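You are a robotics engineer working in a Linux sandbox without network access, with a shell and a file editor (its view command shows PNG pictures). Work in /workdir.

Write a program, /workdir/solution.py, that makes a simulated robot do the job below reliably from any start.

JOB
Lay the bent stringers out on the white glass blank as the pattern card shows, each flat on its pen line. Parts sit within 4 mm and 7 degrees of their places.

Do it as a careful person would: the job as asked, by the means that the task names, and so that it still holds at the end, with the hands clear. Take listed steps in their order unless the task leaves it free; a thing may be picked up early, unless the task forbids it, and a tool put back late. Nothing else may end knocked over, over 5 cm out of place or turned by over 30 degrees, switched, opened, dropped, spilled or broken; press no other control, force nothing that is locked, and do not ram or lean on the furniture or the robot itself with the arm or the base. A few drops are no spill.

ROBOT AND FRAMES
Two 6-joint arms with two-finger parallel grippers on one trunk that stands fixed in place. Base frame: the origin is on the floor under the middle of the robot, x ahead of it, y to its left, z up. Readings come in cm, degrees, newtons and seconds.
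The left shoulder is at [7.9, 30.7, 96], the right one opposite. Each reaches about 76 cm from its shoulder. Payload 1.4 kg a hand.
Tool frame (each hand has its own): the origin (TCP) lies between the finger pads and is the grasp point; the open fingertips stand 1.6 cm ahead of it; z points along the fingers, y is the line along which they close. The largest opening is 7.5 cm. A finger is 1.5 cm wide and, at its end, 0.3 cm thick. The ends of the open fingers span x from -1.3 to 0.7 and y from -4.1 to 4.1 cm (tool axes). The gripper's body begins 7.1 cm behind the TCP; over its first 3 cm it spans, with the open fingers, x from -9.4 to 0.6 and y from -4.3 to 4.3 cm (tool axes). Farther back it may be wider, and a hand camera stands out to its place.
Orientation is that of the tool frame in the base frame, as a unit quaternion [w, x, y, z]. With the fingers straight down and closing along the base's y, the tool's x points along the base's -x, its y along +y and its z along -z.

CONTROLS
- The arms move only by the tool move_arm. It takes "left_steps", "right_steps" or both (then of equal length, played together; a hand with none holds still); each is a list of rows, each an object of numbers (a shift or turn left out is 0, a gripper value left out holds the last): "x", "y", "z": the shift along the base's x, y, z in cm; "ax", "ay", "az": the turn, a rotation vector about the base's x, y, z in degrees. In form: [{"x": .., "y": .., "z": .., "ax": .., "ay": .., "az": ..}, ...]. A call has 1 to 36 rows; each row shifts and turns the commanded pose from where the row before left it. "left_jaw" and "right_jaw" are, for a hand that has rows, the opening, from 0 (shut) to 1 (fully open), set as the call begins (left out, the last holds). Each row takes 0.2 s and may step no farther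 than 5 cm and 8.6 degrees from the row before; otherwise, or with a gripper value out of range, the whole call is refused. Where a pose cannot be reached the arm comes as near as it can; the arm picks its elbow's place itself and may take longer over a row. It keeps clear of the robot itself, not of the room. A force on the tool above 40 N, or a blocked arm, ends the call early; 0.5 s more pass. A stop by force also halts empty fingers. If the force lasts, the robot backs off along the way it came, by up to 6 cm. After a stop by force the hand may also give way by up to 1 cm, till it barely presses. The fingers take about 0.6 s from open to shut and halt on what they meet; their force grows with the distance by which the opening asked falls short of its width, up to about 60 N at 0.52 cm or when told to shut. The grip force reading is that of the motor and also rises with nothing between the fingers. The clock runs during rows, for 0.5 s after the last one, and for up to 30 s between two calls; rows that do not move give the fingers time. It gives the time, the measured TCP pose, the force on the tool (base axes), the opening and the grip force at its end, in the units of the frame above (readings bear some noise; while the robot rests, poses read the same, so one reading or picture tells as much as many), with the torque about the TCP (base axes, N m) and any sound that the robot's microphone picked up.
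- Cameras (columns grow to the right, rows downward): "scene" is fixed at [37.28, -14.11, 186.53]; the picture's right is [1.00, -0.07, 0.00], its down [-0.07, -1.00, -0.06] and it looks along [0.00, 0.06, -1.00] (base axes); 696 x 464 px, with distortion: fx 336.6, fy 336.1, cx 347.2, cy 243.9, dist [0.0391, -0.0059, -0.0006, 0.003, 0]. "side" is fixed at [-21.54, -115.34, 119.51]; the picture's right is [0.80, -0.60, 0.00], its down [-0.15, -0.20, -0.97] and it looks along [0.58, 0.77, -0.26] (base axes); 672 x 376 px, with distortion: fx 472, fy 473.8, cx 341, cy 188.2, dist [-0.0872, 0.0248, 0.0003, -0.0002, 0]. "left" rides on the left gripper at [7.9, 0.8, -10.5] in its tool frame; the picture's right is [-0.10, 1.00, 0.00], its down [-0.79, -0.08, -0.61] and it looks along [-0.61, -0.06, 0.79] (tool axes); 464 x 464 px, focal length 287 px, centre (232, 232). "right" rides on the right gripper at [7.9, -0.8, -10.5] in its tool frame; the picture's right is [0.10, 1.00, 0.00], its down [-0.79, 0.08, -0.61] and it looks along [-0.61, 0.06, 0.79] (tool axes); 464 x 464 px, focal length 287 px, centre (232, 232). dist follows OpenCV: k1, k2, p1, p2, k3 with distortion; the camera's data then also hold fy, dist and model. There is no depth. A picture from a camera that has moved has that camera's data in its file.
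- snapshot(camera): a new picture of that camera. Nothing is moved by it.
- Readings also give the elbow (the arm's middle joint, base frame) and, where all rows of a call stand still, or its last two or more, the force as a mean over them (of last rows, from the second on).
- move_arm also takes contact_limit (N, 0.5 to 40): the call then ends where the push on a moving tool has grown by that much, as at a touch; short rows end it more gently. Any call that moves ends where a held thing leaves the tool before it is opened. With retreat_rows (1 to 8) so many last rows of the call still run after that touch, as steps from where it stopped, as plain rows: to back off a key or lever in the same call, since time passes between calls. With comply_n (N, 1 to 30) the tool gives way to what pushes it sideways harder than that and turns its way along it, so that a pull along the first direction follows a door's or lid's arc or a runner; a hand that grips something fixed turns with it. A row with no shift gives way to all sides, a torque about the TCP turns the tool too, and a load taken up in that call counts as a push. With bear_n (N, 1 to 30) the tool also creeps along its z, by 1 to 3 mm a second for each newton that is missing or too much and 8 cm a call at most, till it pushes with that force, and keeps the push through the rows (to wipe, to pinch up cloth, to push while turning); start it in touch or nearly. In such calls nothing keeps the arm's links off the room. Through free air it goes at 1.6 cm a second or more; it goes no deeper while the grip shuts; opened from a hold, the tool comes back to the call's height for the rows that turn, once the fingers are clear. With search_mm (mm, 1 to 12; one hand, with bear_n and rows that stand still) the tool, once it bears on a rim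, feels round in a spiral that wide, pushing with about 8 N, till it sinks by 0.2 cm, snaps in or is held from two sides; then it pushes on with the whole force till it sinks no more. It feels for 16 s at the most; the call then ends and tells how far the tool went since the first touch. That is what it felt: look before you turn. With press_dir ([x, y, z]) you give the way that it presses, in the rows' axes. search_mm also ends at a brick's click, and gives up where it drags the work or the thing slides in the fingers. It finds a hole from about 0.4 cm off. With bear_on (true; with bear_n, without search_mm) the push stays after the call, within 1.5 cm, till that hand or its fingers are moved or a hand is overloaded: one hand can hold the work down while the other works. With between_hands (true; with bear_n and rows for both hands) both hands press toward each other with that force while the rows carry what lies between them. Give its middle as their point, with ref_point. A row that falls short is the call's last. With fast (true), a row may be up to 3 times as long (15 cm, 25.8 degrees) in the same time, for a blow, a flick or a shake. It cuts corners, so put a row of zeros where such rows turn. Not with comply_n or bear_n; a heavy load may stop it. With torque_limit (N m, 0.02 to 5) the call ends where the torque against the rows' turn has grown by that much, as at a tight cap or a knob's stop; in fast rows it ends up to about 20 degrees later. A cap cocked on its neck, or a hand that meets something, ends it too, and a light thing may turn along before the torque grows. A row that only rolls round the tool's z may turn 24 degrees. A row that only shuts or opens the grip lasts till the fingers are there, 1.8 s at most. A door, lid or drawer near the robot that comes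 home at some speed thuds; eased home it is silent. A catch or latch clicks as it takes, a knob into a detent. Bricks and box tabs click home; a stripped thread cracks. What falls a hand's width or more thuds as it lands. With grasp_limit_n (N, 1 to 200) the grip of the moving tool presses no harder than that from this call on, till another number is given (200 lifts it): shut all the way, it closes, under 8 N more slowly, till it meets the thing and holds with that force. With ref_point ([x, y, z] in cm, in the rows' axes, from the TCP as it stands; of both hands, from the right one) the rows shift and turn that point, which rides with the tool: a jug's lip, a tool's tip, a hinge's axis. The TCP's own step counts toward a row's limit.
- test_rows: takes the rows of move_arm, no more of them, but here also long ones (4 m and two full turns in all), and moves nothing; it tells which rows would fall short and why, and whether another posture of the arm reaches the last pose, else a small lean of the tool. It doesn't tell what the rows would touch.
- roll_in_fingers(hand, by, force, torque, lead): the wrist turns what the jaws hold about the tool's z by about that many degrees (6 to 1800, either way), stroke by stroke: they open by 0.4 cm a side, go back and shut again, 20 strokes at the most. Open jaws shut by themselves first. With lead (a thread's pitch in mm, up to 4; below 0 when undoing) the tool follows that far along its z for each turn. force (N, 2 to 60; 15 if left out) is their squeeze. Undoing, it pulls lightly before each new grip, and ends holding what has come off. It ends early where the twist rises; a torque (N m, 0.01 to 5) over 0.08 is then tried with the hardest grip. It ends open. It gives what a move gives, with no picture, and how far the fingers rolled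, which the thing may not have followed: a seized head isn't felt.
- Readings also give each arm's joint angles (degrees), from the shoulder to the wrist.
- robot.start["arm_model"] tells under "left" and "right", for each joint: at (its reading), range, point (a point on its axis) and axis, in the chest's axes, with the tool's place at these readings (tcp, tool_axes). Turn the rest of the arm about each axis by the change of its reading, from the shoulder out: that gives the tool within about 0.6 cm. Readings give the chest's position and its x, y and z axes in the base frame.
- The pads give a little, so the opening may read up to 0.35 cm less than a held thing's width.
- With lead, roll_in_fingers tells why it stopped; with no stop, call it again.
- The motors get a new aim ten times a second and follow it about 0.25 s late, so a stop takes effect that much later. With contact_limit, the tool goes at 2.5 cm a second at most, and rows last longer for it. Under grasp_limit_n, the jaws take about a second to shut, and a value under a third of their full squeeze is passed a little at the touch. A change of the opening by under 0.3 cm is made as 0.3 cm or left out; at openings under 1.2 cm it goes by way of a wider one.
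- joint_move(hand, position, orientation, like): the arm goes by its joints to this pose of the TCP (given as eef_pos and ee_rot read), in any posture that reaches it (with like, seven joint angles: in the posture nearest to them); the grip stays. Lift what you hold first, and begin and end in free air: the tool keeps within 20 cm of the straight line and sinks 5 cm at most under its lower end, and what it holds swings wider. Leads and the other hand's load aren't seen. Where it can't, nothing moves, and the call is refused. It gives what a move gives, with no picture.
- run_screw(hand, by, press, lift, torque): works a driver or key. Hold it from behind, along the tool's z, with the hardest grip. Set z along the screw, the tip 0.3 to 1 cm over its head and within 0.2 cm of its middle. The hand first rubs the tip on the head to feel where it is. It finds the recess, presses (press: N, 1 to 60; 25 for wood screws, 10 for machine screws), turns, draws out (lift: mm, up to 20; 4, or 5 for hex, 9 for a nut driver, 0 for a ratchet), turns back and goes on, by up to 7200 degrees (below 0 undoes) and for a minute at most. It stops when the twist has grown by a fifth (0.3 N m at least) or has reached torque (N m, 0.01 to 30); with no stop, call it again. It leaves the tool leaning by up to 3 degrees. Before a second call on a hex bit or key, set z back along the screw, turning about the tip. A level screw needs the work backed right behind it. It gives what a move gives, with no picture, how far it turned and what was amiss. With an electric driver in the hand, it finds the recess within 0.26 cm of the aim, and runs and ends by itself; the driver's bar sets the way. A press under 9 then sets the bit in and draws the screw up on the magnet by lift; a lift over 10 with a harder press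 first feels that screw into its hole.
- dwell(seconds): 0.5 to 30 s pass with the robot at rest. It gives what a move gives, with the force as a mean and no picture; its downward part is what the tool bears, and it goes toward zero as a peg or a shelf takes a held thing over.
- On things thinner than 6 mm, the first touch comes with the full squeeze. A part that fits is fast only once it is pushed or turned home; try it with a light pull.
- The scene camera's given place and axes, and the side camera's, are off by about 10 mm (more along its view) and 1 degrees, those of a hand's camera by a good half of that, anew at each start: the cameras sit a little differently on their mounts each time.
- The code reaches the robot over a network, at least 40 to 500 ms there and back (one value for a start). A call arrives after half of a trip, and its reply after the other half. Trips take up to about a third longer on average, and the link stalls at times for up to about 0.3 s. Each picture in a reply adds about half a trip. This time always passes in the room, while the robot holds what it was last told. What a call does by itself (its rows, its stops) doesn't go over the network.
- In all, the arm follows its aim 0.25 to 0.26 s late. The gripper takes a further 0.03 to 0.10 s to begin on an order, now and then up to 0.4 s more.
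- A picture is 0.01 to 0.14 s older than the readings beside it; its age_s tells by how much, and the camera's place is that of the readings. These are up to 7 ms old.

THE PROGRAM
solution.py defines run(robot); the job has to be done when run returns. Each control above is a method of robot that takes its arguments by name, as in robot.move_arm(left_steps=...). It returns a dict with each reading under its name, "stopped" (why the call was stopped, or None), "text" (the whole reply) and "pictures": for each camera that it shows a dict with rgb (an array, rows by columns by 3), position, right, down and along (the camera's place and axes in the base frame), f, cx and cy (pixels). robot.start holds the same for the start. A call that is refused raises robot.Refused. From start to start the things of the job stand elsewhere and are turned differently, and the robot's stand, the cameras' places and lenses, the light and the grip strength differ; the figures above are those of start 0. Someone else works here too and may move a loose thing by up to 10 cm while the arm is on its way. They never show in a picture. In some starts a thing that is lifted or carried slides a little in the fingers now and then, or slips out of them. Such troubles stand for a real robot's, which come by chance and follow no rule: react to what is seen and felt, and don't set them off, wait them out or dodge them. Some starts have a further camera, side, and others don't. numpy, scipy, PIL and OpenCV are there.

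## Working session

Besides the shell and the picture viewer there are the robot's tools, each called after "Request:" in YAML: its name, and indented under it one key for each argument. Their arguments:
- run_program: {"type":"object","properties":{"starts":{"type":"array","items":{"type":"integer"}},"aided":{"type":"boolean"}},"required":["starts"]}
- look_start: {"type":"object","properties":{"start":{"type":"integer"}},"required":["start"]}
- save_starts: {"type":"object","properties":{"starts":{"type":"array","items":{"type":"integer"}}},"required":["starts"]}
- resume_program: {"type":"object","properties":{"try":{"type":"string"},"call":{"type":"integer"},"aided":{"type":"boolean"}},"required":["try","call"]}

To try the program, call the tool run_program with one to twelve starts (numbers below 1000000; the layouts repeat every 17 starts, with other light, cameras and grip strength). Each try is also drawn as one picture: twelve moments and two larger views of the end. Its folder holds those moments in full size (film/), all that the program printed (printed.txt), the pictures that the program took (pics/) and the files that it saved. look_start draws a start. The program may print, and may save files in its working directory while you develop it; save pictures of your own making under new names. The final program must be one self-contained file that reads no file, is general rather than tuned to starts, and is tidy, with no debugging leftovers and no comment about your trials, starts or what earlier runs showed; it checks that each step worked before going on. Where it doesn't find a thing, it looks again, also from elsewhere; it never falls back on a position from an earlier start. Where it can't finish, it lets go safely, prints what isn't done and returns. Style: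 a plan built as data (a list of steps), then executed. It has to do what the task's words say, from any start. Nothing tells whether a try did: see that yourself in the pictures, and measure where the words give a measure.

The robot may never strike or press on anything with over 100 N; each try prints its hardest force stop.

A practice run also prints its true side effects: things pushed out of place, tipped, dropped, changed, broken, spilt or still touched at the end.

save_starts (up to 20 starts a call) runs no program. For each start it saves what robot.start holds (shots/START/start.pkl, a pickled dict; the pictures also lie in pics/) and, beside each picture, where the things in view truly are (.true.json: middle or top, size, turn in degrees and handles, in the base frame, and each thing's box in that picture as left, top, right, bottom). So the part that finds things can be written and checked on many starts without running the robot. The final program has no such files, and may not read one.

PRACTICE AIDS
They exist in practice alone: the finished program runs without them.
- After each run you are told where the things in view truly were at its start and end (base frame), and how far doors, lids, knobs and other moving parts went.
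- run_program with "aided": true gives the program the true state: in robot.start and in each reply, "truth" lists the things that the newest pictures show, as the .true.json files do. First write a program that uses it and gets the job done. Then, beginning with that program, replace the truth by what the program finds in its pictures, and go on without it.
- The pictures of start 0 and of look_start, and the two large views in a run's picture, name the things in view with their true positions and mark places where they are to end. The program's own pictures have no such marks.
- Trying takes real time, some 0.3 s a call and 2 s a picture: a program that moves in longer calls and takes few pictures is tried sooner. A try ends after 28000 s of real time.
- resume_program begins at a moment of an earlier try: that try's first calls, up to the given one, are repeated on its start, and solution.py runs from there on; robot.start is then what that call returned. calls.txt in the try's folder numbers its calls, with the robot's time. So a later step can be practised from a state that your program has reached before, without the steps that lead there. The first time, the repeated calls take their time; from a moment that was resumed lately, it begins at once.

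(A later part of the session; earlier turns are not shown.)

```bash
cd /workdir/dev && ls -la && cat build.sh && wc -l p*.py && cat p0_kin.py p1_model.py
```

```text
total 876
drwxr-xr-x 3 agent agent   4096 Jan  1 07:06 .
drwxr-xr-x 7 agent agent   4096 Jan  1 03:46 ..
-rw-r--r-- 1 agent agent 279549 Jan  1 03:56 004_start10.pkl
-rw-r--r-- 1 agent agent 279546 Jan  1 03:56 004_start6.pkl
drwxr-xr-x 2 agent agent   4096 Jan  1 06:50 __pycache__
-rwxr-xr-x 1 agent agent    168 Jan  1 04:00 build.sh
-rw-r--r-- 1 agent agent   1088 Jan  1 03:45 common.py
-rw-r--r-- 1 agent agent   2180 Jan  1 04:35 devlib.py
-rw-r--r-- 1 agent agent   1044 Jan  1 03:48 kin0.py
-rw-r--r-- 1 agent agent  56418 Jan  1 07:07 lib.py
-rw-r--r-- 1 agent agent  14482 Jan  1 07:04 old_p4.txt
-rw-r--r-- 1 agent agent   4531 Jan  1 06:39 p0_kin.py
-rw-r--r-- 1 agent agent   2121 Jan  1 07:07 p1_model.py
-rw-r--r-- 1 agent agent   7081 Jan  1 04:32 p2_view.py
-rw-r--r-- 1 agent agent  21167 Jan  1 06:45 p3_world.py
-rw-r--r-- 1 agent agent  14526 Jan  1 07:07 p4_parts.py
-rw-r--r-- 1 agent agent   6992 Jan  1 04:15 p5_arm.py
-rw-r--r-- 1 agent agent   2906 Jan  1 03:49 probe1.py
-rw-r--r-- 1 agent agent   2542 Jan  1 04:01 probe2.py
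-rw-r--r-- 1 agent agent   1692 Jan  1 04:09 probe3.py
-rw-r--r-- 1 agent agent   1280 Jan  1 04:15 probe4.py
-rw-r--r-- 1 agent agent    809 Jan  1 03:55 t1.py
-rw-r--r-- 1 agent agent    787 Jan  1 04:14 t10.py
-rw-r--r-- 1 agent agent    411 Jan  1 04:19 t11.py
-rw-r--r-- 1 agent agent    575 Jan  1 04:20 t12.py
-rw-r--r-- 1 agent agent    770 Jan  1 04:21 t13.py
-rw-r--r-- 1 agent agent    730 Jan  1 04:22 t14.py
-rw-r--r-- 1 agent agent    582 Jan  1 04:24 t15.py
-rw-r--r-- 1 agent agent    677 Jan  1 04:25 t16.py
-rw-r--r-- 1 agent agent   1536 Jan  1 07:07 t17.py
-rw-r--r-- 1 agent agent   1223 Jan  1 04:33 t18.py
-rw-r--r-- 1 agent agent    712 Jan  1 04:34 t19.py
-rw-r--r-- 1 agent agent   4410 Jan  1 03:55 t2.py
-rw-r--r-- 1 agent agent    806 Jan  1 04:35 t20.py
-rw-r--r-- 1 agent agent    608 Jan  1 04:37 t21.py
-rw-r--r-- 1 agent agent    287 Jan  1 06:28 t22.py
-rw-r--r-- 1 agent agent    983 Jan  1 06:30 t23.py
-rw-r--r-- 1 agent agent   1000 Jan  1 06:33 t24.py
-rw-r--r-- 1 agent agent    528 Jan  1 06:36 t25.py
-rw-r--r-- 1 agent agent   2035 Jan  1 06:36 t26.py
-rw-r--r-- 1 agent agent   2018 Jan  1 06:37 t27.py
-rw-r--r-- 1 agent agent   2007 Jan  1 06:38 t28.py
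-rw-r--r-- 1 agent agent    515 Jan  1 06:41 t29.py
-rw-r--r-- 1 agent agent   2194 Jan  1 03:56 t3.py
-rw-r--r-- 1 agent agent    485 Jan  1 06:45 t30.py
-rw-r--r-- 1 agent agent    843 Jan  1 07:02 t31.py
-rw-r--r-- 1 agent agent   1427 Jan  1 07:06 t32.py
-rw-r--r-- 1 agent agent   1509 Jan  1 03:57 t4.py
-rw-r--r-- 1 agent agent    417 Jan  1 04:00 t5.py
-rw-r--r-- 1 agent agent   1485 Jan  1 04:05 t6.py
-rw-r--r-- 1 agent agent    911 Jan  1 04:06 t7.py
-rw-r--r-- 1 agent agent    462 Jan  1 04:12 t8.py
-rw-r--r-- 1 agent agent   1297 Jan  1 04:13 t9.py
-rw-r--r-- 1 agent agent   2433 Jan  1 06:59 x_lift.py
#!/bin/bash
# build.sh [extra files]: library -> lib.py ; library + extra -> ../solution.py
cd /workdir/dev; cat p[0-9]_*.py > lib.py; cat lib.py "$@" > ../solution.py
  143 p0_kin.py
   53 p1_model.py
  137 p2_view.py
  433 p3_world.py
  278 p4_parts.py
  143 p5_arm.py
   50 probe1.py
   41 probe2.py
   35 probe3.py
   21 probe4.py
 1334 total
import itertools
import math
import numpy as np
import cv2
from scipy.spatial import cKDTree
from scipy.spatial.transform import Rotation

# ---------------------------------------------------------------- geometry


def rot(v):
    return cv2.Rodrigues(np.asarray(v, float))[0]


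def rotvec(R):
    return Rotation.from_matrix(R).as_rotvec()


def rx(a):
    c, s = math.cos(a), math.sin(a)
    return np.array([[1, 0, 0], [0, c, -s], [0, s, c]])


def ry(a):
    c, s = math.cos(a), math.sin(a)
    return np.array([[c, 0, s], [0, 1, 0], [-s, 0, c]])


def rz(a):
    c, s = math.cos(a), math.sin(a)
    return np.array([[c, -s, 0], [s, c, 0], [0, 0, 1]])


def pose(R=None, p=(0, 0, 0)):
    T = np.eye(4)
    if R is not None:
        T[:3, :3] = R
    T[:3, 3] = p
    return T


def inv(T):
    return pose(T[:3, :3].T, -T[:3, :3].T @ T[:3, 3])


def apply(T, P):
    return np.asarray(P, float) @ T[:3, :3].T + T[:3, 3]


def shifted(T, d):
    return pose(T[:3, :3], T[:3, 3] + np.asarray(d, float))


def twist(x):
    """The pose for a rotation vector and a shift."""
    return pose(rot(x[:3]), x[3:6])


def adjoint(T):
    """Carries a small turn and shift from the frame T to the world's origin."""
    R = T[:3, :3]
    return np.block([[R, np.zeros((3, 3))], [np.cross(T[:3, 3], R.T).T, R]])


def unit(v):
    return np.asarray(v, float) / (np.linalg.norm(v) + 1e-12)


def units(V):
    return V / (np.linalg.norm(V, axis=-1, keepdims=True) + 1e-12)


def wrap(a):
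    return (a + np.pi) % (2 * np.pi) - np.pi


# -------------------------------------------------------------- kinematics

DOWN = np.diag([-1.0, 1.0, -1.0])
SIDE = {"left": 1, "right": -1}
UPPER, FORE, FORE_UP, WRIST, HAND, CRANK = 26.4, 24.5, 6.0, 7.4, 16.63, 4.4
LIMITS = {hand: np.radians([yaw, (-88, 118), (-88, 85), (-178, -2), (-88, 88), (-118, 118)])
          for hand, yaw in (("left", (-173, 148)), ("right", (-148, 173)))}


def links(hand, a):
    """Points on the six joint axes, the axes, and the tool's pose."""
    p0 = np.array([6.0, 30.0 * SIDE[hand], 96.0])
    R0 = rz(a[0])
    p1 = p0 + 2.0 * R0[:, 0]
    p2 = p1 + UPPER * (R0 @ ry(a[1]))[:, 2]
    p3 = p2 + R0 @ ry(a[1] + a[2]) @ (FORE, 0, FORE_UP)
    R3 = R0 @ ry(a[1] + a[2] + a[3])
    p4 = p3 - WRIST * R3[:, 2]
    R5 = R3 @ rx(a[4]) @ rz(a[5])
    tool = pose(R5 @ DOWN, p4 + R5 @ (-CRANK, 0, -HAND))
    return (np.array([p0, p1, p2, p3, p4, p4]),
            np.array([R0[:, 2], R0[:, 1], R0[:, 1], R0[:, 1], R3[:, 0], R5[:, 2]]), tool)


def fk(hand, a):
    return links(hand, a)[2]


def ik(hand, T):
    """Joint angles for a tool pose, and how far (radians) they stay from the nearest limit."""
    R5 = T[:3, :3] @ DOWN
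    w = T[:3, 3] + R5 @ (CRANK, 0, HAND) - (6.0, 30.0 * SIDE[hand], 96.0)
    yaw = math.atan2(w[1], w[0])
    M = rz(-yaw) @ R5
    side = -math.asin(max(-1.0, min(1.0, M[1, 2])))
    pitch = math.atan2(M[0, 2], M[2, 2])
    roll = math.atan2(M[1, 0], M[1, 1])
    r = math.hypot(w[0], w[1]) - 2.0 + WRIST * math.sin(pitch)
    z = w[2] + WRIST * math.cos(pitch)
    fore = math.hypot(FORE, FORE_UP)
    beyond = math.hypot(r, z) - (UPPER + fore - 0.001)
    d = max(math.hypot(r, z) - max(beyond, 0), 3.0)
    shoulder = math.atan2(r, z) - math.acos((UPPER ** 2 + d * d - fore ** 2) / (2 * UPPER * d))
    slope = math.atan2(z - UPPER * math.cos(shoulder), r - UPPER * math.sin(shoulder))
    elbow = math.atan2(FORE_UP, FORE) - slope - shoulder
    a = np.array([yaw, shoulder, elbow, pitch - shoulder - elbow, side, roll])
    limits = LIMITS[hand]
    return a, min((a - limits[:, 0]).min(), (limits[:, 1] - a).min(), -0.08 * beyond)


def gravity_torques(hand, a):
    """The torque (N m) that the arm's own weight puts on each joint."""
    points, axes, tool = links(hand, a)
    places = np.array([(points[1] + points[2]) / 2, (points[2] + points[3]) / 2, (points[3] + points[4]) / 2,
                       apply(tool, (-CRANK, 0, -15)), apply(tool, (-3.5, 0, -9))])
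    arms = places[None] - points[:, None]
    turning = arms[..., 0] * axes[:, 1:2] - arms[..., 1] * axes[:, 0:1]
    return np.triu(turning * (1.47, 0.98, 0.47, 0.4, 0.7), -1).sum(1) * 0.0981


ZEROED = {hand: np.radians([-2.4 * s, 28.2, 3.6, -33.3, -5 * s, -3.3 * s]) for hand, s in SIDE.items()}
ZEROED_LOAD = {hand: gravity_torques(hand, a) for hand, a in ZEROED.items()}


def added_load(hand, a):
    """The joints' load beyond that of the posture in which the arm reads its tool's place truly."""
    return gravity_torques(hand, a) - ZEROED_LOAD[hand]


# ------------------------------------------------- the things of the job

TABLE, TABLE_FRONT, TABLE_HALF = 74.0, 18.3, 54.5
ROD = 0.1
BLANK_HALF, BLANK_THICK = 11.2, 0.6
MAT_HALF, MAT_THICK = 13.0, 0.2
SLAB_HALF, SLAB_THICK, RIB_HEIGHT = (11.2, 10.8), 1.0, 0.7
RIBS = [[(x, 0, 0.3, 9.5) for x in (-8.5, -4.7, -0.9, 3.8, 8.6)],
        [(x, 0, 0.3, 9.5) for x in (-9.1, -6.6, -4.1)] + [(x, -4.75, 0.3, 5.25) for x in (0, 3.6)]
        + [(5.0, y, 4.0, 0.2) for y in (3.18, 3.98, 7.98, 8.78)]]
CARD_HALF, CARD_HEIGHT, CARD_LEAN = 21.0, 29.7, math.radians(15)


def flat(points, z=0.0):
    points = np.asarray(points, float)
    return np.c_[points, np.full(len(points), z)]


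def rectangle(hx, hy, z=0.0, centre=(0, 0)):
    """Closed outline, anticlockwise."""
    return flat(np.array([[hx, hy], [-hx, hy], [-hx, -hy], [hx, -hy], [hx, hy]]) + centre, z)


def pen_lines():
    """The pattern of the card in the blank's frame: (kind, polyline)."""
    lines = []
    for quarter in range(4):
        turn = rz(quarter * np.pi / 2)
        for kind, c in (("black", 3.6), ("red", 6.0)):
            lines.append((kind, flat([[10.4, c], [c, c], [c, 10.4]]) @ turn.T))
    for s in (1, -1):
        lines.append(("green", s * flat([[-1.4, 10.4], [-1.4, 5.8], [1.4, 5.8], [1.4, 10.4]])))
        lines.append(("orange", s * flat([[-2, -4], [-2, 2.2], [0.4, 2.2]])))
        lines.append(("blue", s * flat([[-10.4, 1], [-8.8, -1], [-7.2, 1], [-5.6, -1], [-4, 1]])))
    return lines


PATTERN = pen_lines()


def along_lines(lines, step, margin):
    """Evenly spaced points on polylines, with their directions and the number of their leg."""
    points, ways, legs = [], [], []
    for line in lines:
        for a, b in zip(line, line[1:]):
            length = np.linalg.norm(b - a)
            t = np.linspace(margin, length - margin, max(2, round((length - 2 * margin) / step) + 1))
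            points.append(a + t[:, None] * unit(b - a))
            ways.append(np.tile(unit(b - a), (len(t), 1)))
            legs.append(np.full(len(t), len(legs)))
    return np.vstack(points), np.vstack(ways), np.concatenate(legs)
```

```bash
cd /workdir/dev && cat p2_view.py p3_world.py
```

```text
# ---------------------------------------------------------------- pictures


class View:
    """A picture with its camera; T is the camera's pose in the world."""

    def __init__(self, picture):
        self.rgb = np.ascontiguousarray(picture["rgb"])
        axes = np.array([picture["right"], picture["down"], picture["along"]], float).T
        u, _, v = np.linalg.svd(axes)
        self.T = pose(u @ v, picture["position"])
        self.f = np.array([picture["f"], picture.get("fy", picture["f"])])
        self.centre = np.array([picture["cx"], picture["cy"]]) - 0.5
        self.dist = picture.get("dist")
        grey = self.rgb.astype(np.float32).mean(2)
        self.log = np.log(cv2.GaussianBlur(grey, (0, 0), 0.6) + 8)
        self.hidden = np.zeros(grey.shape, np.uint8)

    def project(self, P, T=None):
        T = self.T if T is None else T
        Q = (np.asarray(P) - T[:3, 3]) @ T[:3, :3]
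        xy = Q[..., :2] / np.maximum(Q[..., 2:], 0.5)
        if self.dist is not None:
            k1, k2, p1, p2, k3 = self.dist
            x, y = np.clip(xy[..., 0], -1.6, 1.6), np.clip(xy[..., 1], -1.6, 1.6)
            r = x * x + y * y
            g = 1 + r * (k1 + r * (k2 + r * k3))
            xy = np.stack([x * g + 2 * p1 * x * y + p2 * (r + 2 * x * x),
                           y * g + p1 * (r + 2 * y * y) + 2 * p2 * x * y], -1)
        return xy * self.f + self.centre


def sample(image, uv, outside=np.nan, nearest=False):
    """The image's values at pixel places of any shape (..., 2)."""
    places = uv.reshape(-1, 2).astype(np.float32)
    count = len(places)
    places = np.vstack([places, np.zeros((-count % 1024 + 1024, 2), np.float32)]).reshape(-1, 1024, 2)
    values = cv2.remap(image, places, None, cv2.INTER_NEAREST if nearest else cv2.INTER_LINEAR,
                       borderMode=cv2.BORDER_CONSTANT, borderValue=(float(outside),) * 4)
    return values.reshape((-1,) + image.shape[2:])[:count].reshape(uv.shape[:-1] + image.shape[2:])


def find_squares(views, middle=(42.0, -8.0), reach=72.0, count=8):
    """Bright squares of the blank's size on a dark ground: (score, x, y, turn), best first."""
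    scale, half = 3, 11.1
    g = np.arange(-reach, reach, 1 / scale)
    grid = np.stack(np.meshgrid(g, g, indexing="ij"), -1)
    h, n = round(half * scale), round(2 * half * scale) - 4
    found = []
    for turn in np.radians(np.arange(-45, 45, 2.5)):
        P = grid @ rz(turn)[:2, :2].T + middle
        P = np.dstack([P, np.full(P.shape[:2], TABLE + 0.9)])
        steps = np.zeros((4,) + P.shape[:2], np.float32)
        for view in views:
            uv = view.project(P)
            top = sample(view.log, uv)
            top[sample(view.hidden, uv, 1, True) > 0] = np.nan
            for k, (axis, s) in enumerate(((0, 1), (0, -1), (1, 1), (1, -1))):
                step = np.roll(top, 2 * s, axis) - np.roll(top, -2 * s, axis)
                steps[k] = np.fmax(steps[k], np.clip((step - 0.2) / 0.5, 0, 1))
        score = sum(np.roll(cv2.blur(steps[k], (n, 1) if axis == 0 else (1, n)), -s * h, axis)
                    for k, (axis, s) in enumerate(((0, 1), (0, -1), (1, 1), (1, -1)))) / 4
        score = cv2.blur(score, (3, 3))
        peaks = np.argwhere((score >= cv2.dilate(score, np.ones((21, 21), np.uint8))) & (score > 0.3))
        found += [(float(score[i, j]), P[i, j, 0], P[i, j, 1], turn) for i, j in peaks]
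    best = []
    for square in sorted(found, reverse=True):
        if len(best) < count and all(math.dist(square[1:3], b[1:3]) > 17 for b in best):
            best.append(square)
    return best


def find_layout(views):
    """The left slab, the blank and the right slab as (x, y, turn), or None."""
    best = None
    for trio in itertools.combinations(sorted(find_squares(views), key=lambda s: -s[2]), 3):
        if all(19 < a[2] - b[2] < 46 and abs(a[1] - b[1]) < 20 for a, b in zip(trio, trio[1:])):
            score = sum(s[0] for s in trio)
            if best is None or score > best[0]:
                best = score, [s[1:] for s in trio]
    return best[1] if best and best[0] > 1.6 else None


class Across:
    """Cuts through a picture, square to given 3D lines, in steps of half a pixel."""

    def __init__(self, view, P, ways, reach, T=None, spread=2):
        self.view = view
        self.uv = view.project(P, T)
        along = units(view.project(P + 0.05 * ways, T) - self.uv)
        self.normal = np.c_[-along[:, 1], along[:, 0]]
        self.offsets = np.arange(-2 * reach, 2 * reach + 1) / 2
        self.line = self.uv[:, None] + self.normal[:, None] * self.offsets[:, None]
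        self.places = self.line[:, :, None] + along[:, None, None] * np.arange(-spread, spread + 1)[:, None]

    def sums(self, image, blind):
        """Running sums of the image and of its blind pixels along each cut."""
        values = sample(image, self.places, 0).mean(2)
        unseen = sample(blind, self.line, 1, True) > 0
        return [np.cumsum(np.pad(v, ((0, 0), (1, 0))), 1, dtype=np.float32) for v in (values, unseen)]

    def window(self, sums, first, last):
        """The mean from first to last (in steps, for each cut) round every place; nan where blind."""
        k = np.arange(len(self.offsets))
        low, high = k + np.reshape(first, (-1, 1)), k + np.reshape(last, (-1, 1)) + 1
        outside = (low < 0) | (high > len(k))
        rows = np.arange(len(self.uv))[:, None]
        total, unseen = (s[rows, np.clip(high, 0, len(k))] - s[rows, np.clip(low, 0, len(k))] for s in sums)
        return np.where(outside | (unseen > 0), np.nan, total / (high - low))

    def band(self, sums, width):
        """How far a band of that width (pixels) stands out above both its sides, and above their mean."""
        h = np.clip(np.round(width - 0.5), 1, 24).astype(int)
        middle = self.window(sums, -h, h)
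        left, right = self.window(sums, -h - 5, -h - 3), self.window(sums, h + 3, h + 5)
        return middle - np.maximum(left, right), middle - (left + right) / 2

    def peaks(self, response, allowed, reach):
        """For each cut the offset and height of the best peak within reach; height 0 where there is none."""
        r = np.nan_to_num(response, nan=np.inf)
        peak = np.zeros(r.shape, bool)
        peak[:, 1:-1] = (r[:, 1:-1] >= r[:, :-2]) & (r[:, 1:-1] > r[:, 2:]) & np.isfinite(r[:, 1:-1])
        near = np.abs(self.offsets) / np.reshape(reach, (-1, 1))
        merit = np.where(peak & allowed & (near <= 1), response * (1 - 0.4 * near), 0)
        rows, j = np.arange(len(r)), np.clip(merit.argmax(1), 1, r.shape[1] - 2)
        a, b, c = (np.where(merit[rows, j] > 0, response[rows, j + d], 0) for d in (-1, 0, 1))
        return self.offsets[j] + 0.25 * (a - c) / np.minimum(a - 2 * b + c, -1e-9), b


def pixel_jacobian(view, T, P, normal):
    """How far points move along their picture normals for a small turn and shift about the world's origin."""
    Q = (P - T[:3, 3]) @ T[:3, :3]
    n = normal * view.f / Q[:, 2:]
    g = np.c_[n, -(n * Q[:, :2]).sum(1) / Q[:, 2]] @ T[:3, :3].T
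    return np.c_[np.cross(P, g), g]


# ------------------------------------ where the cameras and large things are

JAW = 7.5
TIP = 1.6
PLANAR = [2, 3, 4]


def finger_outline(side, opening):
    """Convex pieces of one finger in the tool frame."""
    levels = [(1.55, -0.55, 0.55, 0.27), (-0.7, -2.1, 0.8, 0.5), (-3.0, -3.8, 1.0, 1.1), (-6.6, -6.4, 1.4, 2.0)]
    rings = [[(x, side * (opening / 2 + y), z) for x in (back, front) for y in (0, thick)]
             for z, back, front, thick in levels]
    return [np.array(a + b) for a, b in zip(rings, rings[1:])]


def fill_hull(mask, uv):
    hull = cv2.convexHull(np.round(np.clip(uv, -2000, 2000) * 8).astype(np.int32))
    cv2.fillConvexPoly(mask, hull, 1, shift=3)


class Thing:
    """A large thing with straight edges that the cameras find their bearings by."""

    def __init__(self, T, free, spread, outline, contrast):
        self.base, self.free, self.spread, self.rim = T, free, np.array(spread, float), outline
        self.outline, self.contrast = along_lines([outline], 0.8, 0.6)[:2], contrast
        self.pen, self.ribs, self.index, self.facing = None, [], None, np.array([0, 0, 1.0])

    def marks(self, eye):
        """What shows from an eye in the thing's frame: (points, ways, band's span or None, contrast, weight)."""
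        marks = [(*self.outline, None, self.contrast, 0.5 if self.ribs else 0.2)]
        if self.pen is not None:
            marks.append((*self.pen, np.zeros(3), 0.03, 1.0))
        if self.ribs:
            P, ways, _ = along_lines([rectangle(hx, hy, RIB_HEIGHT / 2, (x, y)) for x, y, hx, hy in self.ribs], 0.9, 0.25)
            facing = ((eye - P) * np.cross(ways, (0, 0, 1))).sum(1) > 1.0
            marks.append((P[facing], ways[facing], np.array([0, 0, RIB_HEIGHT]), 0.12, 0.7))
        return marks


class World:
    """A Kalman filter over both arms' joint errors, their cameras' mounts and the large things' poses."""

    ARM_SPREAD = np.r_[np.radians([0.55, 0.6, 0.8, 3, 1.6, 2.5]), 0, 0.0006, 0.0005, 0.007, 0.006, 0,
                       [0.01] * 3, 0.45, 0.45, 0.7, [0.12] * 3] + 1e-6
    SAG = np.array([0, 0.0013, 0.0002, 0.0065, 0.0045, 0])
    PLAY = np.radians([0.08, 0.08, 0.1, 0.15, 0.2, 0.2])

    def __init__(self, mounts):
        self.nominal = mounts
        self.things = {}
        self.arm = {"left": np.arange(21), "right": 21 + np.arange(21)}
        self.tips = {}
        self.spread = np.r_[self.ARM_SPREAD, self.ARM_SPREAD]
        self.x, self.P = np.zeros(42), np.diag(self.spread ** 2)

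    def put(self, name, thing):
        """Adds a thing, or forgets all that was known of its pose."""
        if name in self.things:
            thing.index = self.things[name].index
        else:
            thing.index = len(self.x) + np.arange(len(thing.free))
            self.x, self.P, self.spread = (np.pad(a, (0, len(thing.free))) for a in (self.x, self.P, self.spread))
        self.x[thing.index], self.P[thing.index], self.P[:, thing.index] = 0, 0, 0
        self.P[thing.index, thing.index], self.spread[thing.index] = thing.spread ** 2, thing.spread
        self.things[name] = thing

    def pose(self, name, x=None):
        thing, change = self.things[name], np.zeros(6)
        change[thing.free] = (self.x if x is None else x)[thing.index]
        return thing.base @ twist(change)

    def middle(self):
        return (self.pose("left")[:2, 3] + self.pose("right")[:2, 3]) / 2

    def card(self):
        """The card's pose; until it has been seen, the nearest that it could have."""
        if "card" in self.things:
            return self.pose("card")
        return planar(*(self.middle() + (14, 0) if self.things else (48, -8)), 0, TABLE)

    def mount(self, hand, x=None):
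        return self.nominal[hand] @ twist((self.x if x is None else x)[self.arm[hand][12:18]])

    def errors(self, hand, a, x=None):
        """By how much the joints truly differ from their readings a, and the shift that the arm's zeroing adds."""
        e = (self.x if x is None else x)[self.arm[hand]]
        shift = fk(hand, ZEROED[hand])[:3, 3] - fk(hand, ZEROED[hand] + e[:6])[:3, 3] + e[18:]
        return e[:6] + (self.SAG + e[6:12]) * added_load(hand, a), shift

    def tool(self, hand, a, x=None):
        """The true pose of the tool at the joint readings a."""
        turns, shift = self.errors(hand, a, x)
        return shifted(fk(hand, a + turns), shift)

    def reading_for(self, hand, T):
        """The pose that the arm reads when its tool is truly at T."""
        turns, shift = self.errors(hand, ik(hand, T)[0])
        a = ik(hand, shifted(T, -shift))[0]
        return fk(hand, a - self.errors(hand, a - turns)[0])

    def camera_model(self, view, x):
        """The camera's pose by the joints, its change with the state, and the spread that play adds."""
        points, axes, _ = links(view.hand, view.joints)
        T = self.tool(view.hand, view.joints, x) @ self.mount(view.hand, x)
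        joints = np.vstack([axes.T, np.cross(points, axes).T])
        points, axes, tool = links(view.hand, ZEROED[view.hand])
        zeroing = np.vstack([np.zeros((3, 6)), np.cross(axes, tool[:3, 3] - points).T])
        A = np.zeros((6, len(x)))
        A[:, self.arm[view.hand]] = np.hstack([joints - zeroing, joints * added_load(view.hand, view.joints),
                                               adjoint(T), np.eye(6)[:, 3:]])
        play = np.hstack([joints * self.PLAY * view.slack, adjoint(T) * np.r_[[0.0005] * 3, [0.03] * 3]])
        back = np.linalg.inv(adjoint(T))
        return T, A, back @ play @ play.T @ back.T

    def hide_fingers(self, view, margin):
        mask = np.zeros(view.log.shape, np.uint8)
        mount = self.mount(view.hand)
        for side in (1, -1):
            for piece in finger_outline(side, view.opening):
                fill_hull(mask, view.project(piece, mount))
        body = [(x, y, z) for x in (-9, 1.4) for y in (-1, 1) for z in (-5.7, -9.0)]
        fill_hull(mask, view.project(np.array(body) * (1, 2.6 + view.opening / 2, 1), mount))
        view.hidden = cv2.dilate(mask, cv2.getStructuringElement(cv2.MORPH_ELLIPSE, (2 * margin + 1,) * 2))

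    def covered(self, name, P, eye):
        """Whether the blank or a slab lies between the eye and points of a lower thing."""
        hidden = np.zeros(len(P), bool)
        for other in self.things:
            if other != name and other not in ("mat", "card"):
                T = inv(self.pose(other))
                Q, E = apply(T, P), apply(T, eye)
                through = Q + (E - Q) * (-Q[:, 2:] / (E[2] - Q[:, 2:]))
                hidden |= (Q[:, 2] < -0.2) & (np.minimum(abs(through[:, :2]).max(1), abs(Q[:, :2]).max(1)) < 11.7)
        return hidden

    def edges(self, view, name, T, thing_pose, reach_of):
        """Looks for a thing's marks near where they should show; also counts those that should."""
        found, due = [], 0
        for local, ways, span, contrast, weight in self.things[name].marks(apply(inv(thing_pose), T[:3, 3])):
            P, ways = apply(thing_pose, local), ways @ thing_pose[:3, :3].T
            far = np.linalg.norm(P - T[:3, 3], axis=1)
            show = (sample(view.hidden, view.project(P, T), 1, True) == 0) & ((P - T[:3, 3]) @ T[:3, 2] > 3) & (far < 55)
            if name in ("mat", "card"):
                show &= ~self.covered(name, P, T[:3, 3])
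            if not show.any():
                continue
            local, P, ways = local[show], P[show], ways[show]
            normal = Across(view, P, ways, 0, T).normal
            reach = reach_of(pixel_jacobian(view, T, P, normal))
            if span is None:
                depth = np.clip(reach / 2, 3, 20).astype(int)
                cut = Across(view, P, ways, int(reach.max() + depth.max() / 2) + 2, T)
                sums = cut.sums(view.log, view.hidden)
                response = cut.window(sums, -3, -1) - cut.window(sums, 1, 3)
                allowed = (response > contrast) & (cut.window(sums, -depth, -1) - cut.window(sums, 1, depth) > contrast)
                weight = weight * np.minimum(1, 5 / depth)
            else:
                width = abs(((view.project(P + span / 2, T) - view.project(P - span / 2, T)) * normal).sum(1))
                cut = Across(view, P, ways, int(min(reach.max(), 12) + width.max() / 2) + 5, T)
                least, response = cut.band(cut.sums(-view.log, view.hidden), width)
                allowed = (least > contrast) & (reach < 12)[:, None]
                weight = weight * np.minimum(1, 3 / (width + 0.1))
            offset, height = cut.peaks(response, allowed, reach)
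            ok = height > 0
            due += len(P)
            found.append(np.c_[local, cut.uv + cut.normal * offset[:, None], cut.normal, weight, reach][ok])
        return (np.vstack(found) if found else np.zeros((0, 9))), due

    def equations(self, view, x, own, seen, narrowing, scale=0.6):
        """The normal equations of one view over the state and the view's own small error."""
        n = len(x)
        T, A, play = self.camera_model(view, x)
        T = T @ twist(own)
        H, g, fit = np.zeros((n + 6, n + 6)), np.zeros(n + 6), {}
        H[n:, n:] = np.linalg.inv(play)
        g[n:] = H[n:, n:] @ own
        for name, (E, due) in seen.items():
            P = apply(self.pose(name, x), E[:, :3])
            r = ((view.project(P, T) - E[:, 3:5]) * E[:, 5:7]).sum(1)
            w = E[:, 7] ** 2 / (1 + (r / np.maximum(E[:, 8] / narrowing, scale)) ** 2) ** 2
            J, G = pixel_jacobian(view, T, P, E[:, 5:7]), self.relative(name, x, T, A)
            H += G.T @ (J.T @ (J * w[:, None])) @ G
            g += G.T @ (J.T @ (w * r))
            fit[name] = int((abs(r) < 1.2).sum()), due
        return H, g, fit

    def relative(self, name, x, T, A):
        """How a thing moves against the camera when the state and the view's own error change."""
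        G = -np.hstack([A, adjoint(T)])
        G[:, self.things[name].index] += adjoint(self.pose(name, x))[:, self.things[name].free]
        return G

    def settle(self, view, x, own, seen, narrowings):
        """Solves for the state and the view's own error from the edges seen."""
        n = len(x)
        prior = np.pad(np.linalg.inv(self.P), (0, 6))
        for narrowing in narrowings:
            H, g, fit = self.equations(view, x, own, seen, narrowing)
            step = np.linalg.solve(H + prior, -g - prior[:, :n] @ (x - self.x))
            x, own = x + step[:n], own + step[n:]
        return x, own, np.linalg.inv(H + prior), fit

    def follow(self, view):
        """Seeks the edges ever more narrowly, as the view's pose gets surer."""
        x, own, spread, _ = self.settle(view, self.x, np.zeros(6), {}, (1,))
        for _ in range(8):
            T, A, _ = self.camera_model(view, x)
            T, seen = T @ twist(own), {}
            for name in self.things:
                G = self.relative(name, x, T, A)
                C = G @ spread @ G.T
                seen[name] = self.edges(view, name, T, self.pose(name, x),
                                        lambda J: np.clip(2.5 * np.sqrt(((J @ C) * J).sum(1)), 2.5, 60))
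            x, own, settled, fit = self.settle(view, x, own, seen, (2, 4, 6))
            if all(len(E) == 0 or np.percentile(E[:, 8], 75) < 3 for E, _ in seen.values()):
                break
            spread = 0.2 * spread + settled
        return np.sum(list(fit.values()), 0), view.slack, x, own, seen

    def locate(self, view, learn=True, slacks=(1.0, 3.0, 7.0)):
        """Sets the view's true pose from the edges in it; gives each thing's (edges that fit, edges due)."""
        self.hide_fingers(view, 3 if view.hand in self.tips else 22)
        best = None
        for view.slack in slacks:
            found = self.follow(view)
            if best is None or found[0][0] > 1.1 * best[0][0] + 6:
                best = found
            if best[0][0] >= 0.8 * best[0][1] - 6:
                break
        _, view.slack, x, own, view.seen = best
        x, view.own, settled, fit = self.settle(view, x, own, view.seen, (6,))
        view.T = self.camera_model(view, x)[0] @ twist(view.own)
        if learn:
            self.x, self.P = x, settled[:len(x), :len(x)]
        return fit

    def adjust(self, views, scales=(0.6, 0.6, 0.6)):
        """Solves for the whole state anew from the views' edges and the fingertips, heeding misfits up to the scales."""
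        n = len(self.x)
        for scale in scales:
            H = np.diag(self.spread ** -2.0)
            g = H @ self.x
            for hand, (view, uv) in self.tips.items():
                T, P = self.mount(hand), np.repeat(apex_points(view.opening), 2, 0)
                normals = np.tile(np.eye(2), (2, 1))
                J = np.zeros((4, n))
                J[:, self.arm[hand][12:18]] = -pixel_jacobian(view, T, P, normals) @ adjoint(T) / 0.15
                H += J.T @ J
                g += J.T @ (view.project(P[::2], T) - uv).ravel() / 0.15
            parts = []
            for view in views:
                Hv, gv, _ = self.equations(view, self.x, view.own, view.seen, 6, scale)
                K = np.linalg.solve(Hv[n:, n:], np.c_[Hv[n:, :n], gv[n:]])
                H += Hv[:n, :n] - Hv[:n, n:] @ K[:, :n]
                g += gv[:n] - Hv[:n, n:] @ K[:, n]
                parts.append(K)
            step = np.linalg.solve(H, -g)
            self.x, self.P = self.x + step, np.linalg.inv(H)
            for view, K in zip(views, parts):
                view.own = view.own - K[:, n] - K[:, :n] @ step
        for view in views:
            view.T = self.camera_model(view, self.x)[0] @ twist(view.own)

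    def measure_tips(self, views):
        """Finds both fingertips in one hand's views with open jaws, against the brightest ground there is."""
        tips = []
        for u, v in views[0].project(apex_points(views[0].opening), self.mount(views[0].hand)).astype(int):
            crops = [view.rgb[v - 30:v + 30, u - 30:u + 30].astype(np.float32).mean(2) for view in views]
            tip = finger_apex(np.percentile(crops, 85, axis=0))
            if tip is None:
                return False
            tips.append(tip + (u - 30, v - 30))
        if not 110 < np.linalg.norm(tips[0] - tips[1]) < 205:
            return False
        self.tips[views[0].hand] = views[0], np.array(tips)
        return True

    def search(self, name, views, guesses):
        """Of several poses for a thing, the one whose outline shows best, and how well (0 to 1)."""
        local, ways = self.things[name].outline
        local, out = local[::2], np.cross(ways[::2], self.things[name].facing)
        P = np.array([apply(T, local) for T in guesses])
        out = np.array([out @ T[:3, :3].T for T in guesses])
        total, count = np.zeros(P.shape[:2]), np.zeros(P.shape[:2])
        for view in views:
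            inner, outer = view.project(P - 0.6 * out), view.project(P + 0.6 * out)
            step = sample(view.log, inner) - sample(view.log, outer)
            step[(sample(view.hidden, inner, 1, True) > 0) | (sample(view.hidden, outer, 1, True) > 0)] = np.nan
            step[self.covered(name, P.reshape(-1, 3), view.T[:3, 3]).reshape(step.shape)] = np.nan
            total += np.nan_to_num(np.clip(step / self.things[name].contrast / 2, -0.3, 1))
            count += np.isfinite(step)
        scores = (total / (count + 0.5)).mean(1)
        return guesses[scores.argmax()], scores.max()


def apex_points(opening):
    """The front corners of the fingertips, as the camera sees them."""
    return np.array([[0.55, s * (opening / 2 + 0.19), 1.55] for s in (1, -1)])


def finger_apex(grey):
    """The top of the dark finger that stands up into a small picture."""
    ground, dark = np.median(grey[:12]), np.percentile(grey, 3)
    if ground < 1.6 * dark + 15:
        return None
    solid = cv2.morphologyEx((grey < (ground + dark) / 2).astype(np.uint8), cv2.MORPH_OPEN, np.ones((4, 4), np.uint8))
    count, labels = cv2.connectedComponents(solid)
    if count < 2 or not labels[-1].any():
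        return None
    rows, columns = np.nonzero(labels == np.bincount(labels[-1][labels[-1] > 0]).argmax())
    v, u = rows.min(), round(columns[rows == rows.min()].mean())
    if v < 6 or v > len(grey) - 8 or not 8 < u < grey.shape[1] - 9:
        return None
    patch = grey[v - 5:v + 5, u - 7:u + 8]
    ground = np.median(patch[:2])
    cover = np.clip((ground - patch) / (ground - dark) * 1.2 - 0.1, 0, 1)
    widths = np.maximum.accumulate(cover.sum(1))
    top = np.interp(2.0, widths + 1e-6 * np.arange(10), np.arange(10))
    weights = cover * np.clip(1.5 - abs(np.arange(10) - top - 1.0), 0, 1)[:, None]
    return np.array([u - 7 + weights.sum(0) @ np.arange(15) / weights.sum(), v - 5 + top])


def blank_at(T, spread=1.0, pen=True):
    thing = Thing(T, list(range(6)), [0.012, 0.012, 0.04 * spread, 2 * spread, 2 * spread, 0.15],
                  rectangle(BLANK_HALF, BLANK_HALF), 0.3)
    thing.pen = along_lines([line for _, line in PATTERN], 0.5, 0.35)[:2] if pen else None
    return thing


def slab_at(T, ribs=(), spread=1.0):
    thing = Thing(T, PLANAR, [0.04 * spread, 2 * spread, 2 * spread], rectangle(*SLAB_HALF), 0.3)
    thing.ribs = list(ribs)
    return thing


def mat_at(T):
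    return Thing(T, PLANAR, [0.02, 0.4, 0.4], rectangle(MAT_HALF, MAT_HALF), 0.1)


def card_at(T):
    """The card's frame lies in the middle of its foot, with x away from the robot."""
    rim = np.array([[0, CARD_HALF, 9], [0, CARD_HALF, 0.1], [0, -CARD_HALF, 0.1], [0, -CARD_HALF, 9]])
    thing = Thing(T, PLANAR, [0.02, 0.5, 0.5], rim @ ry(CARD_LEAN).T, 0.3)
    thing.facing = -ry(CARD_LEAN)[:, 0]
    return thing


def hand_view(picture, hand, opening, mount):
    view = View(picture)
    view.hand, view.opening, view.slack = hand, opening, 1.0
    view.joints = ik(hand, view.T @ inv(mount))[0]
    return view


def read_pose(reply, hand):
    q = reply[hand + "_ee_rot"]
    return pose(Rotation.from_quat([*q[1:], q[0]]).as_matrix(), reply[hand + "_eef_pos"])


def planar(x, y, turn, z):
    return pose(rz(turn), (x, y, z))


def best_marks(world, name, views, options):
    """Of several things that may lie there, the one whose marks the views bear out best."""
    def merit(thing):
        world.things[name] = thing
        counts = [world.edges(view, name, view.T, thing.base, lambda J: np.full(len(J), 2.5)) for view in views]
        return sum(len(E) - 0.3 * due for E, due in counts)

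    before = world.things[name]
    best = max(options, key=merit)
    world.things[name] = before
    return best


def heading(T):
    return math.atan2(T[1, 0], T[0, 0])


def refine_search(world, name, views, reach, turns=(-5, -2.5, 0, 2.5, 5)):
    """Searches for a thing round its present pose, first coarsely and then finely: (pose, score)."""
    T = world.pose(name)
    for step in (1.0, 0.25):
        guesses = [planar(T[0, 3] + dx, T[1, 3] + dy, heading(T) + math.radians(t), T[2, 3]) for t in turns
                   for dx in np.arange(-reach[0], reach[0] + 0.01, step)
                   for dy in np.arange(-reach[1], reach[1] + 0.01, step)]
        T, score = world.search(name, views, guesses)
        reach, turns = (1, 1), (-1.5, -0.7, 0, 0.7, 1.5)
    return T, score


def build_world(world, views):
    """Turns the rough outlines into the full model: pen lines, ribs, mat and card, and both arms' errors."""
    for hand in SIDE:
        world.measure_tips([view for view in views if view.hand == hand and view.opening > 7])
    world.adjust([])
    for doubt in (1.0, 0.5, 0.15):
        world.P = np.diag((doubt * world.spread) ** 2)
        for view in views:
            world.locate(view, learn=False, slacks=(1.0,))
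            view.own = np.zeros(6)
        world.adjust(views, (60 * doubt, 30 * doubt, 15 * doubt, 4, 2, 1))
        if doubt > 0.2:
            for name, thing in world.things.items():
                thing.base = refine_search(world, name, views, (6, 6))[0]
                world.put(name, thing)
    options = {"blank": [blank_at(world.pose("blank") @ pose(rz(q * np.pi / 2)), 0.15) for q in range(2)]}
    for name in SIDE:
        options[name] = [slab_at(world.pose(name) @ pose(rz(q * np.pi / 2)), ribs, 0.15)
                         for ribs in RIBS for q in range(4)]
    for name, things in options.items():
        near = sorted(views, key=lambda view: -len(view.seen[name][0]))[:4]
        thing = best_marks(world, name, near, things)
        if name == "blank":
            thing.base = planar(*thing.base[:2, 3], heading(thing.base), TABLE + 0.85)
        world.put(name, thing)
    middle = world.middle()
    for name, make, centre, reach, z in (("mat", mat_at, middle, (8, 8), TABLE + MAT_THICK),
                                         ("card", card_at, middle + (17, 0), (7, 16), TABLE)):
        world.put(name, make(planar(*centre, 0, z)))
        T, score = refine_search(world, name, views, reach)
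        if score > 0.12:
            world.put(name, make(T))
        else:
            del world.things[name]
    for learn in (True, False):
        for view in views:
            world.locate(view, learn)
        world.adjust(views)
```

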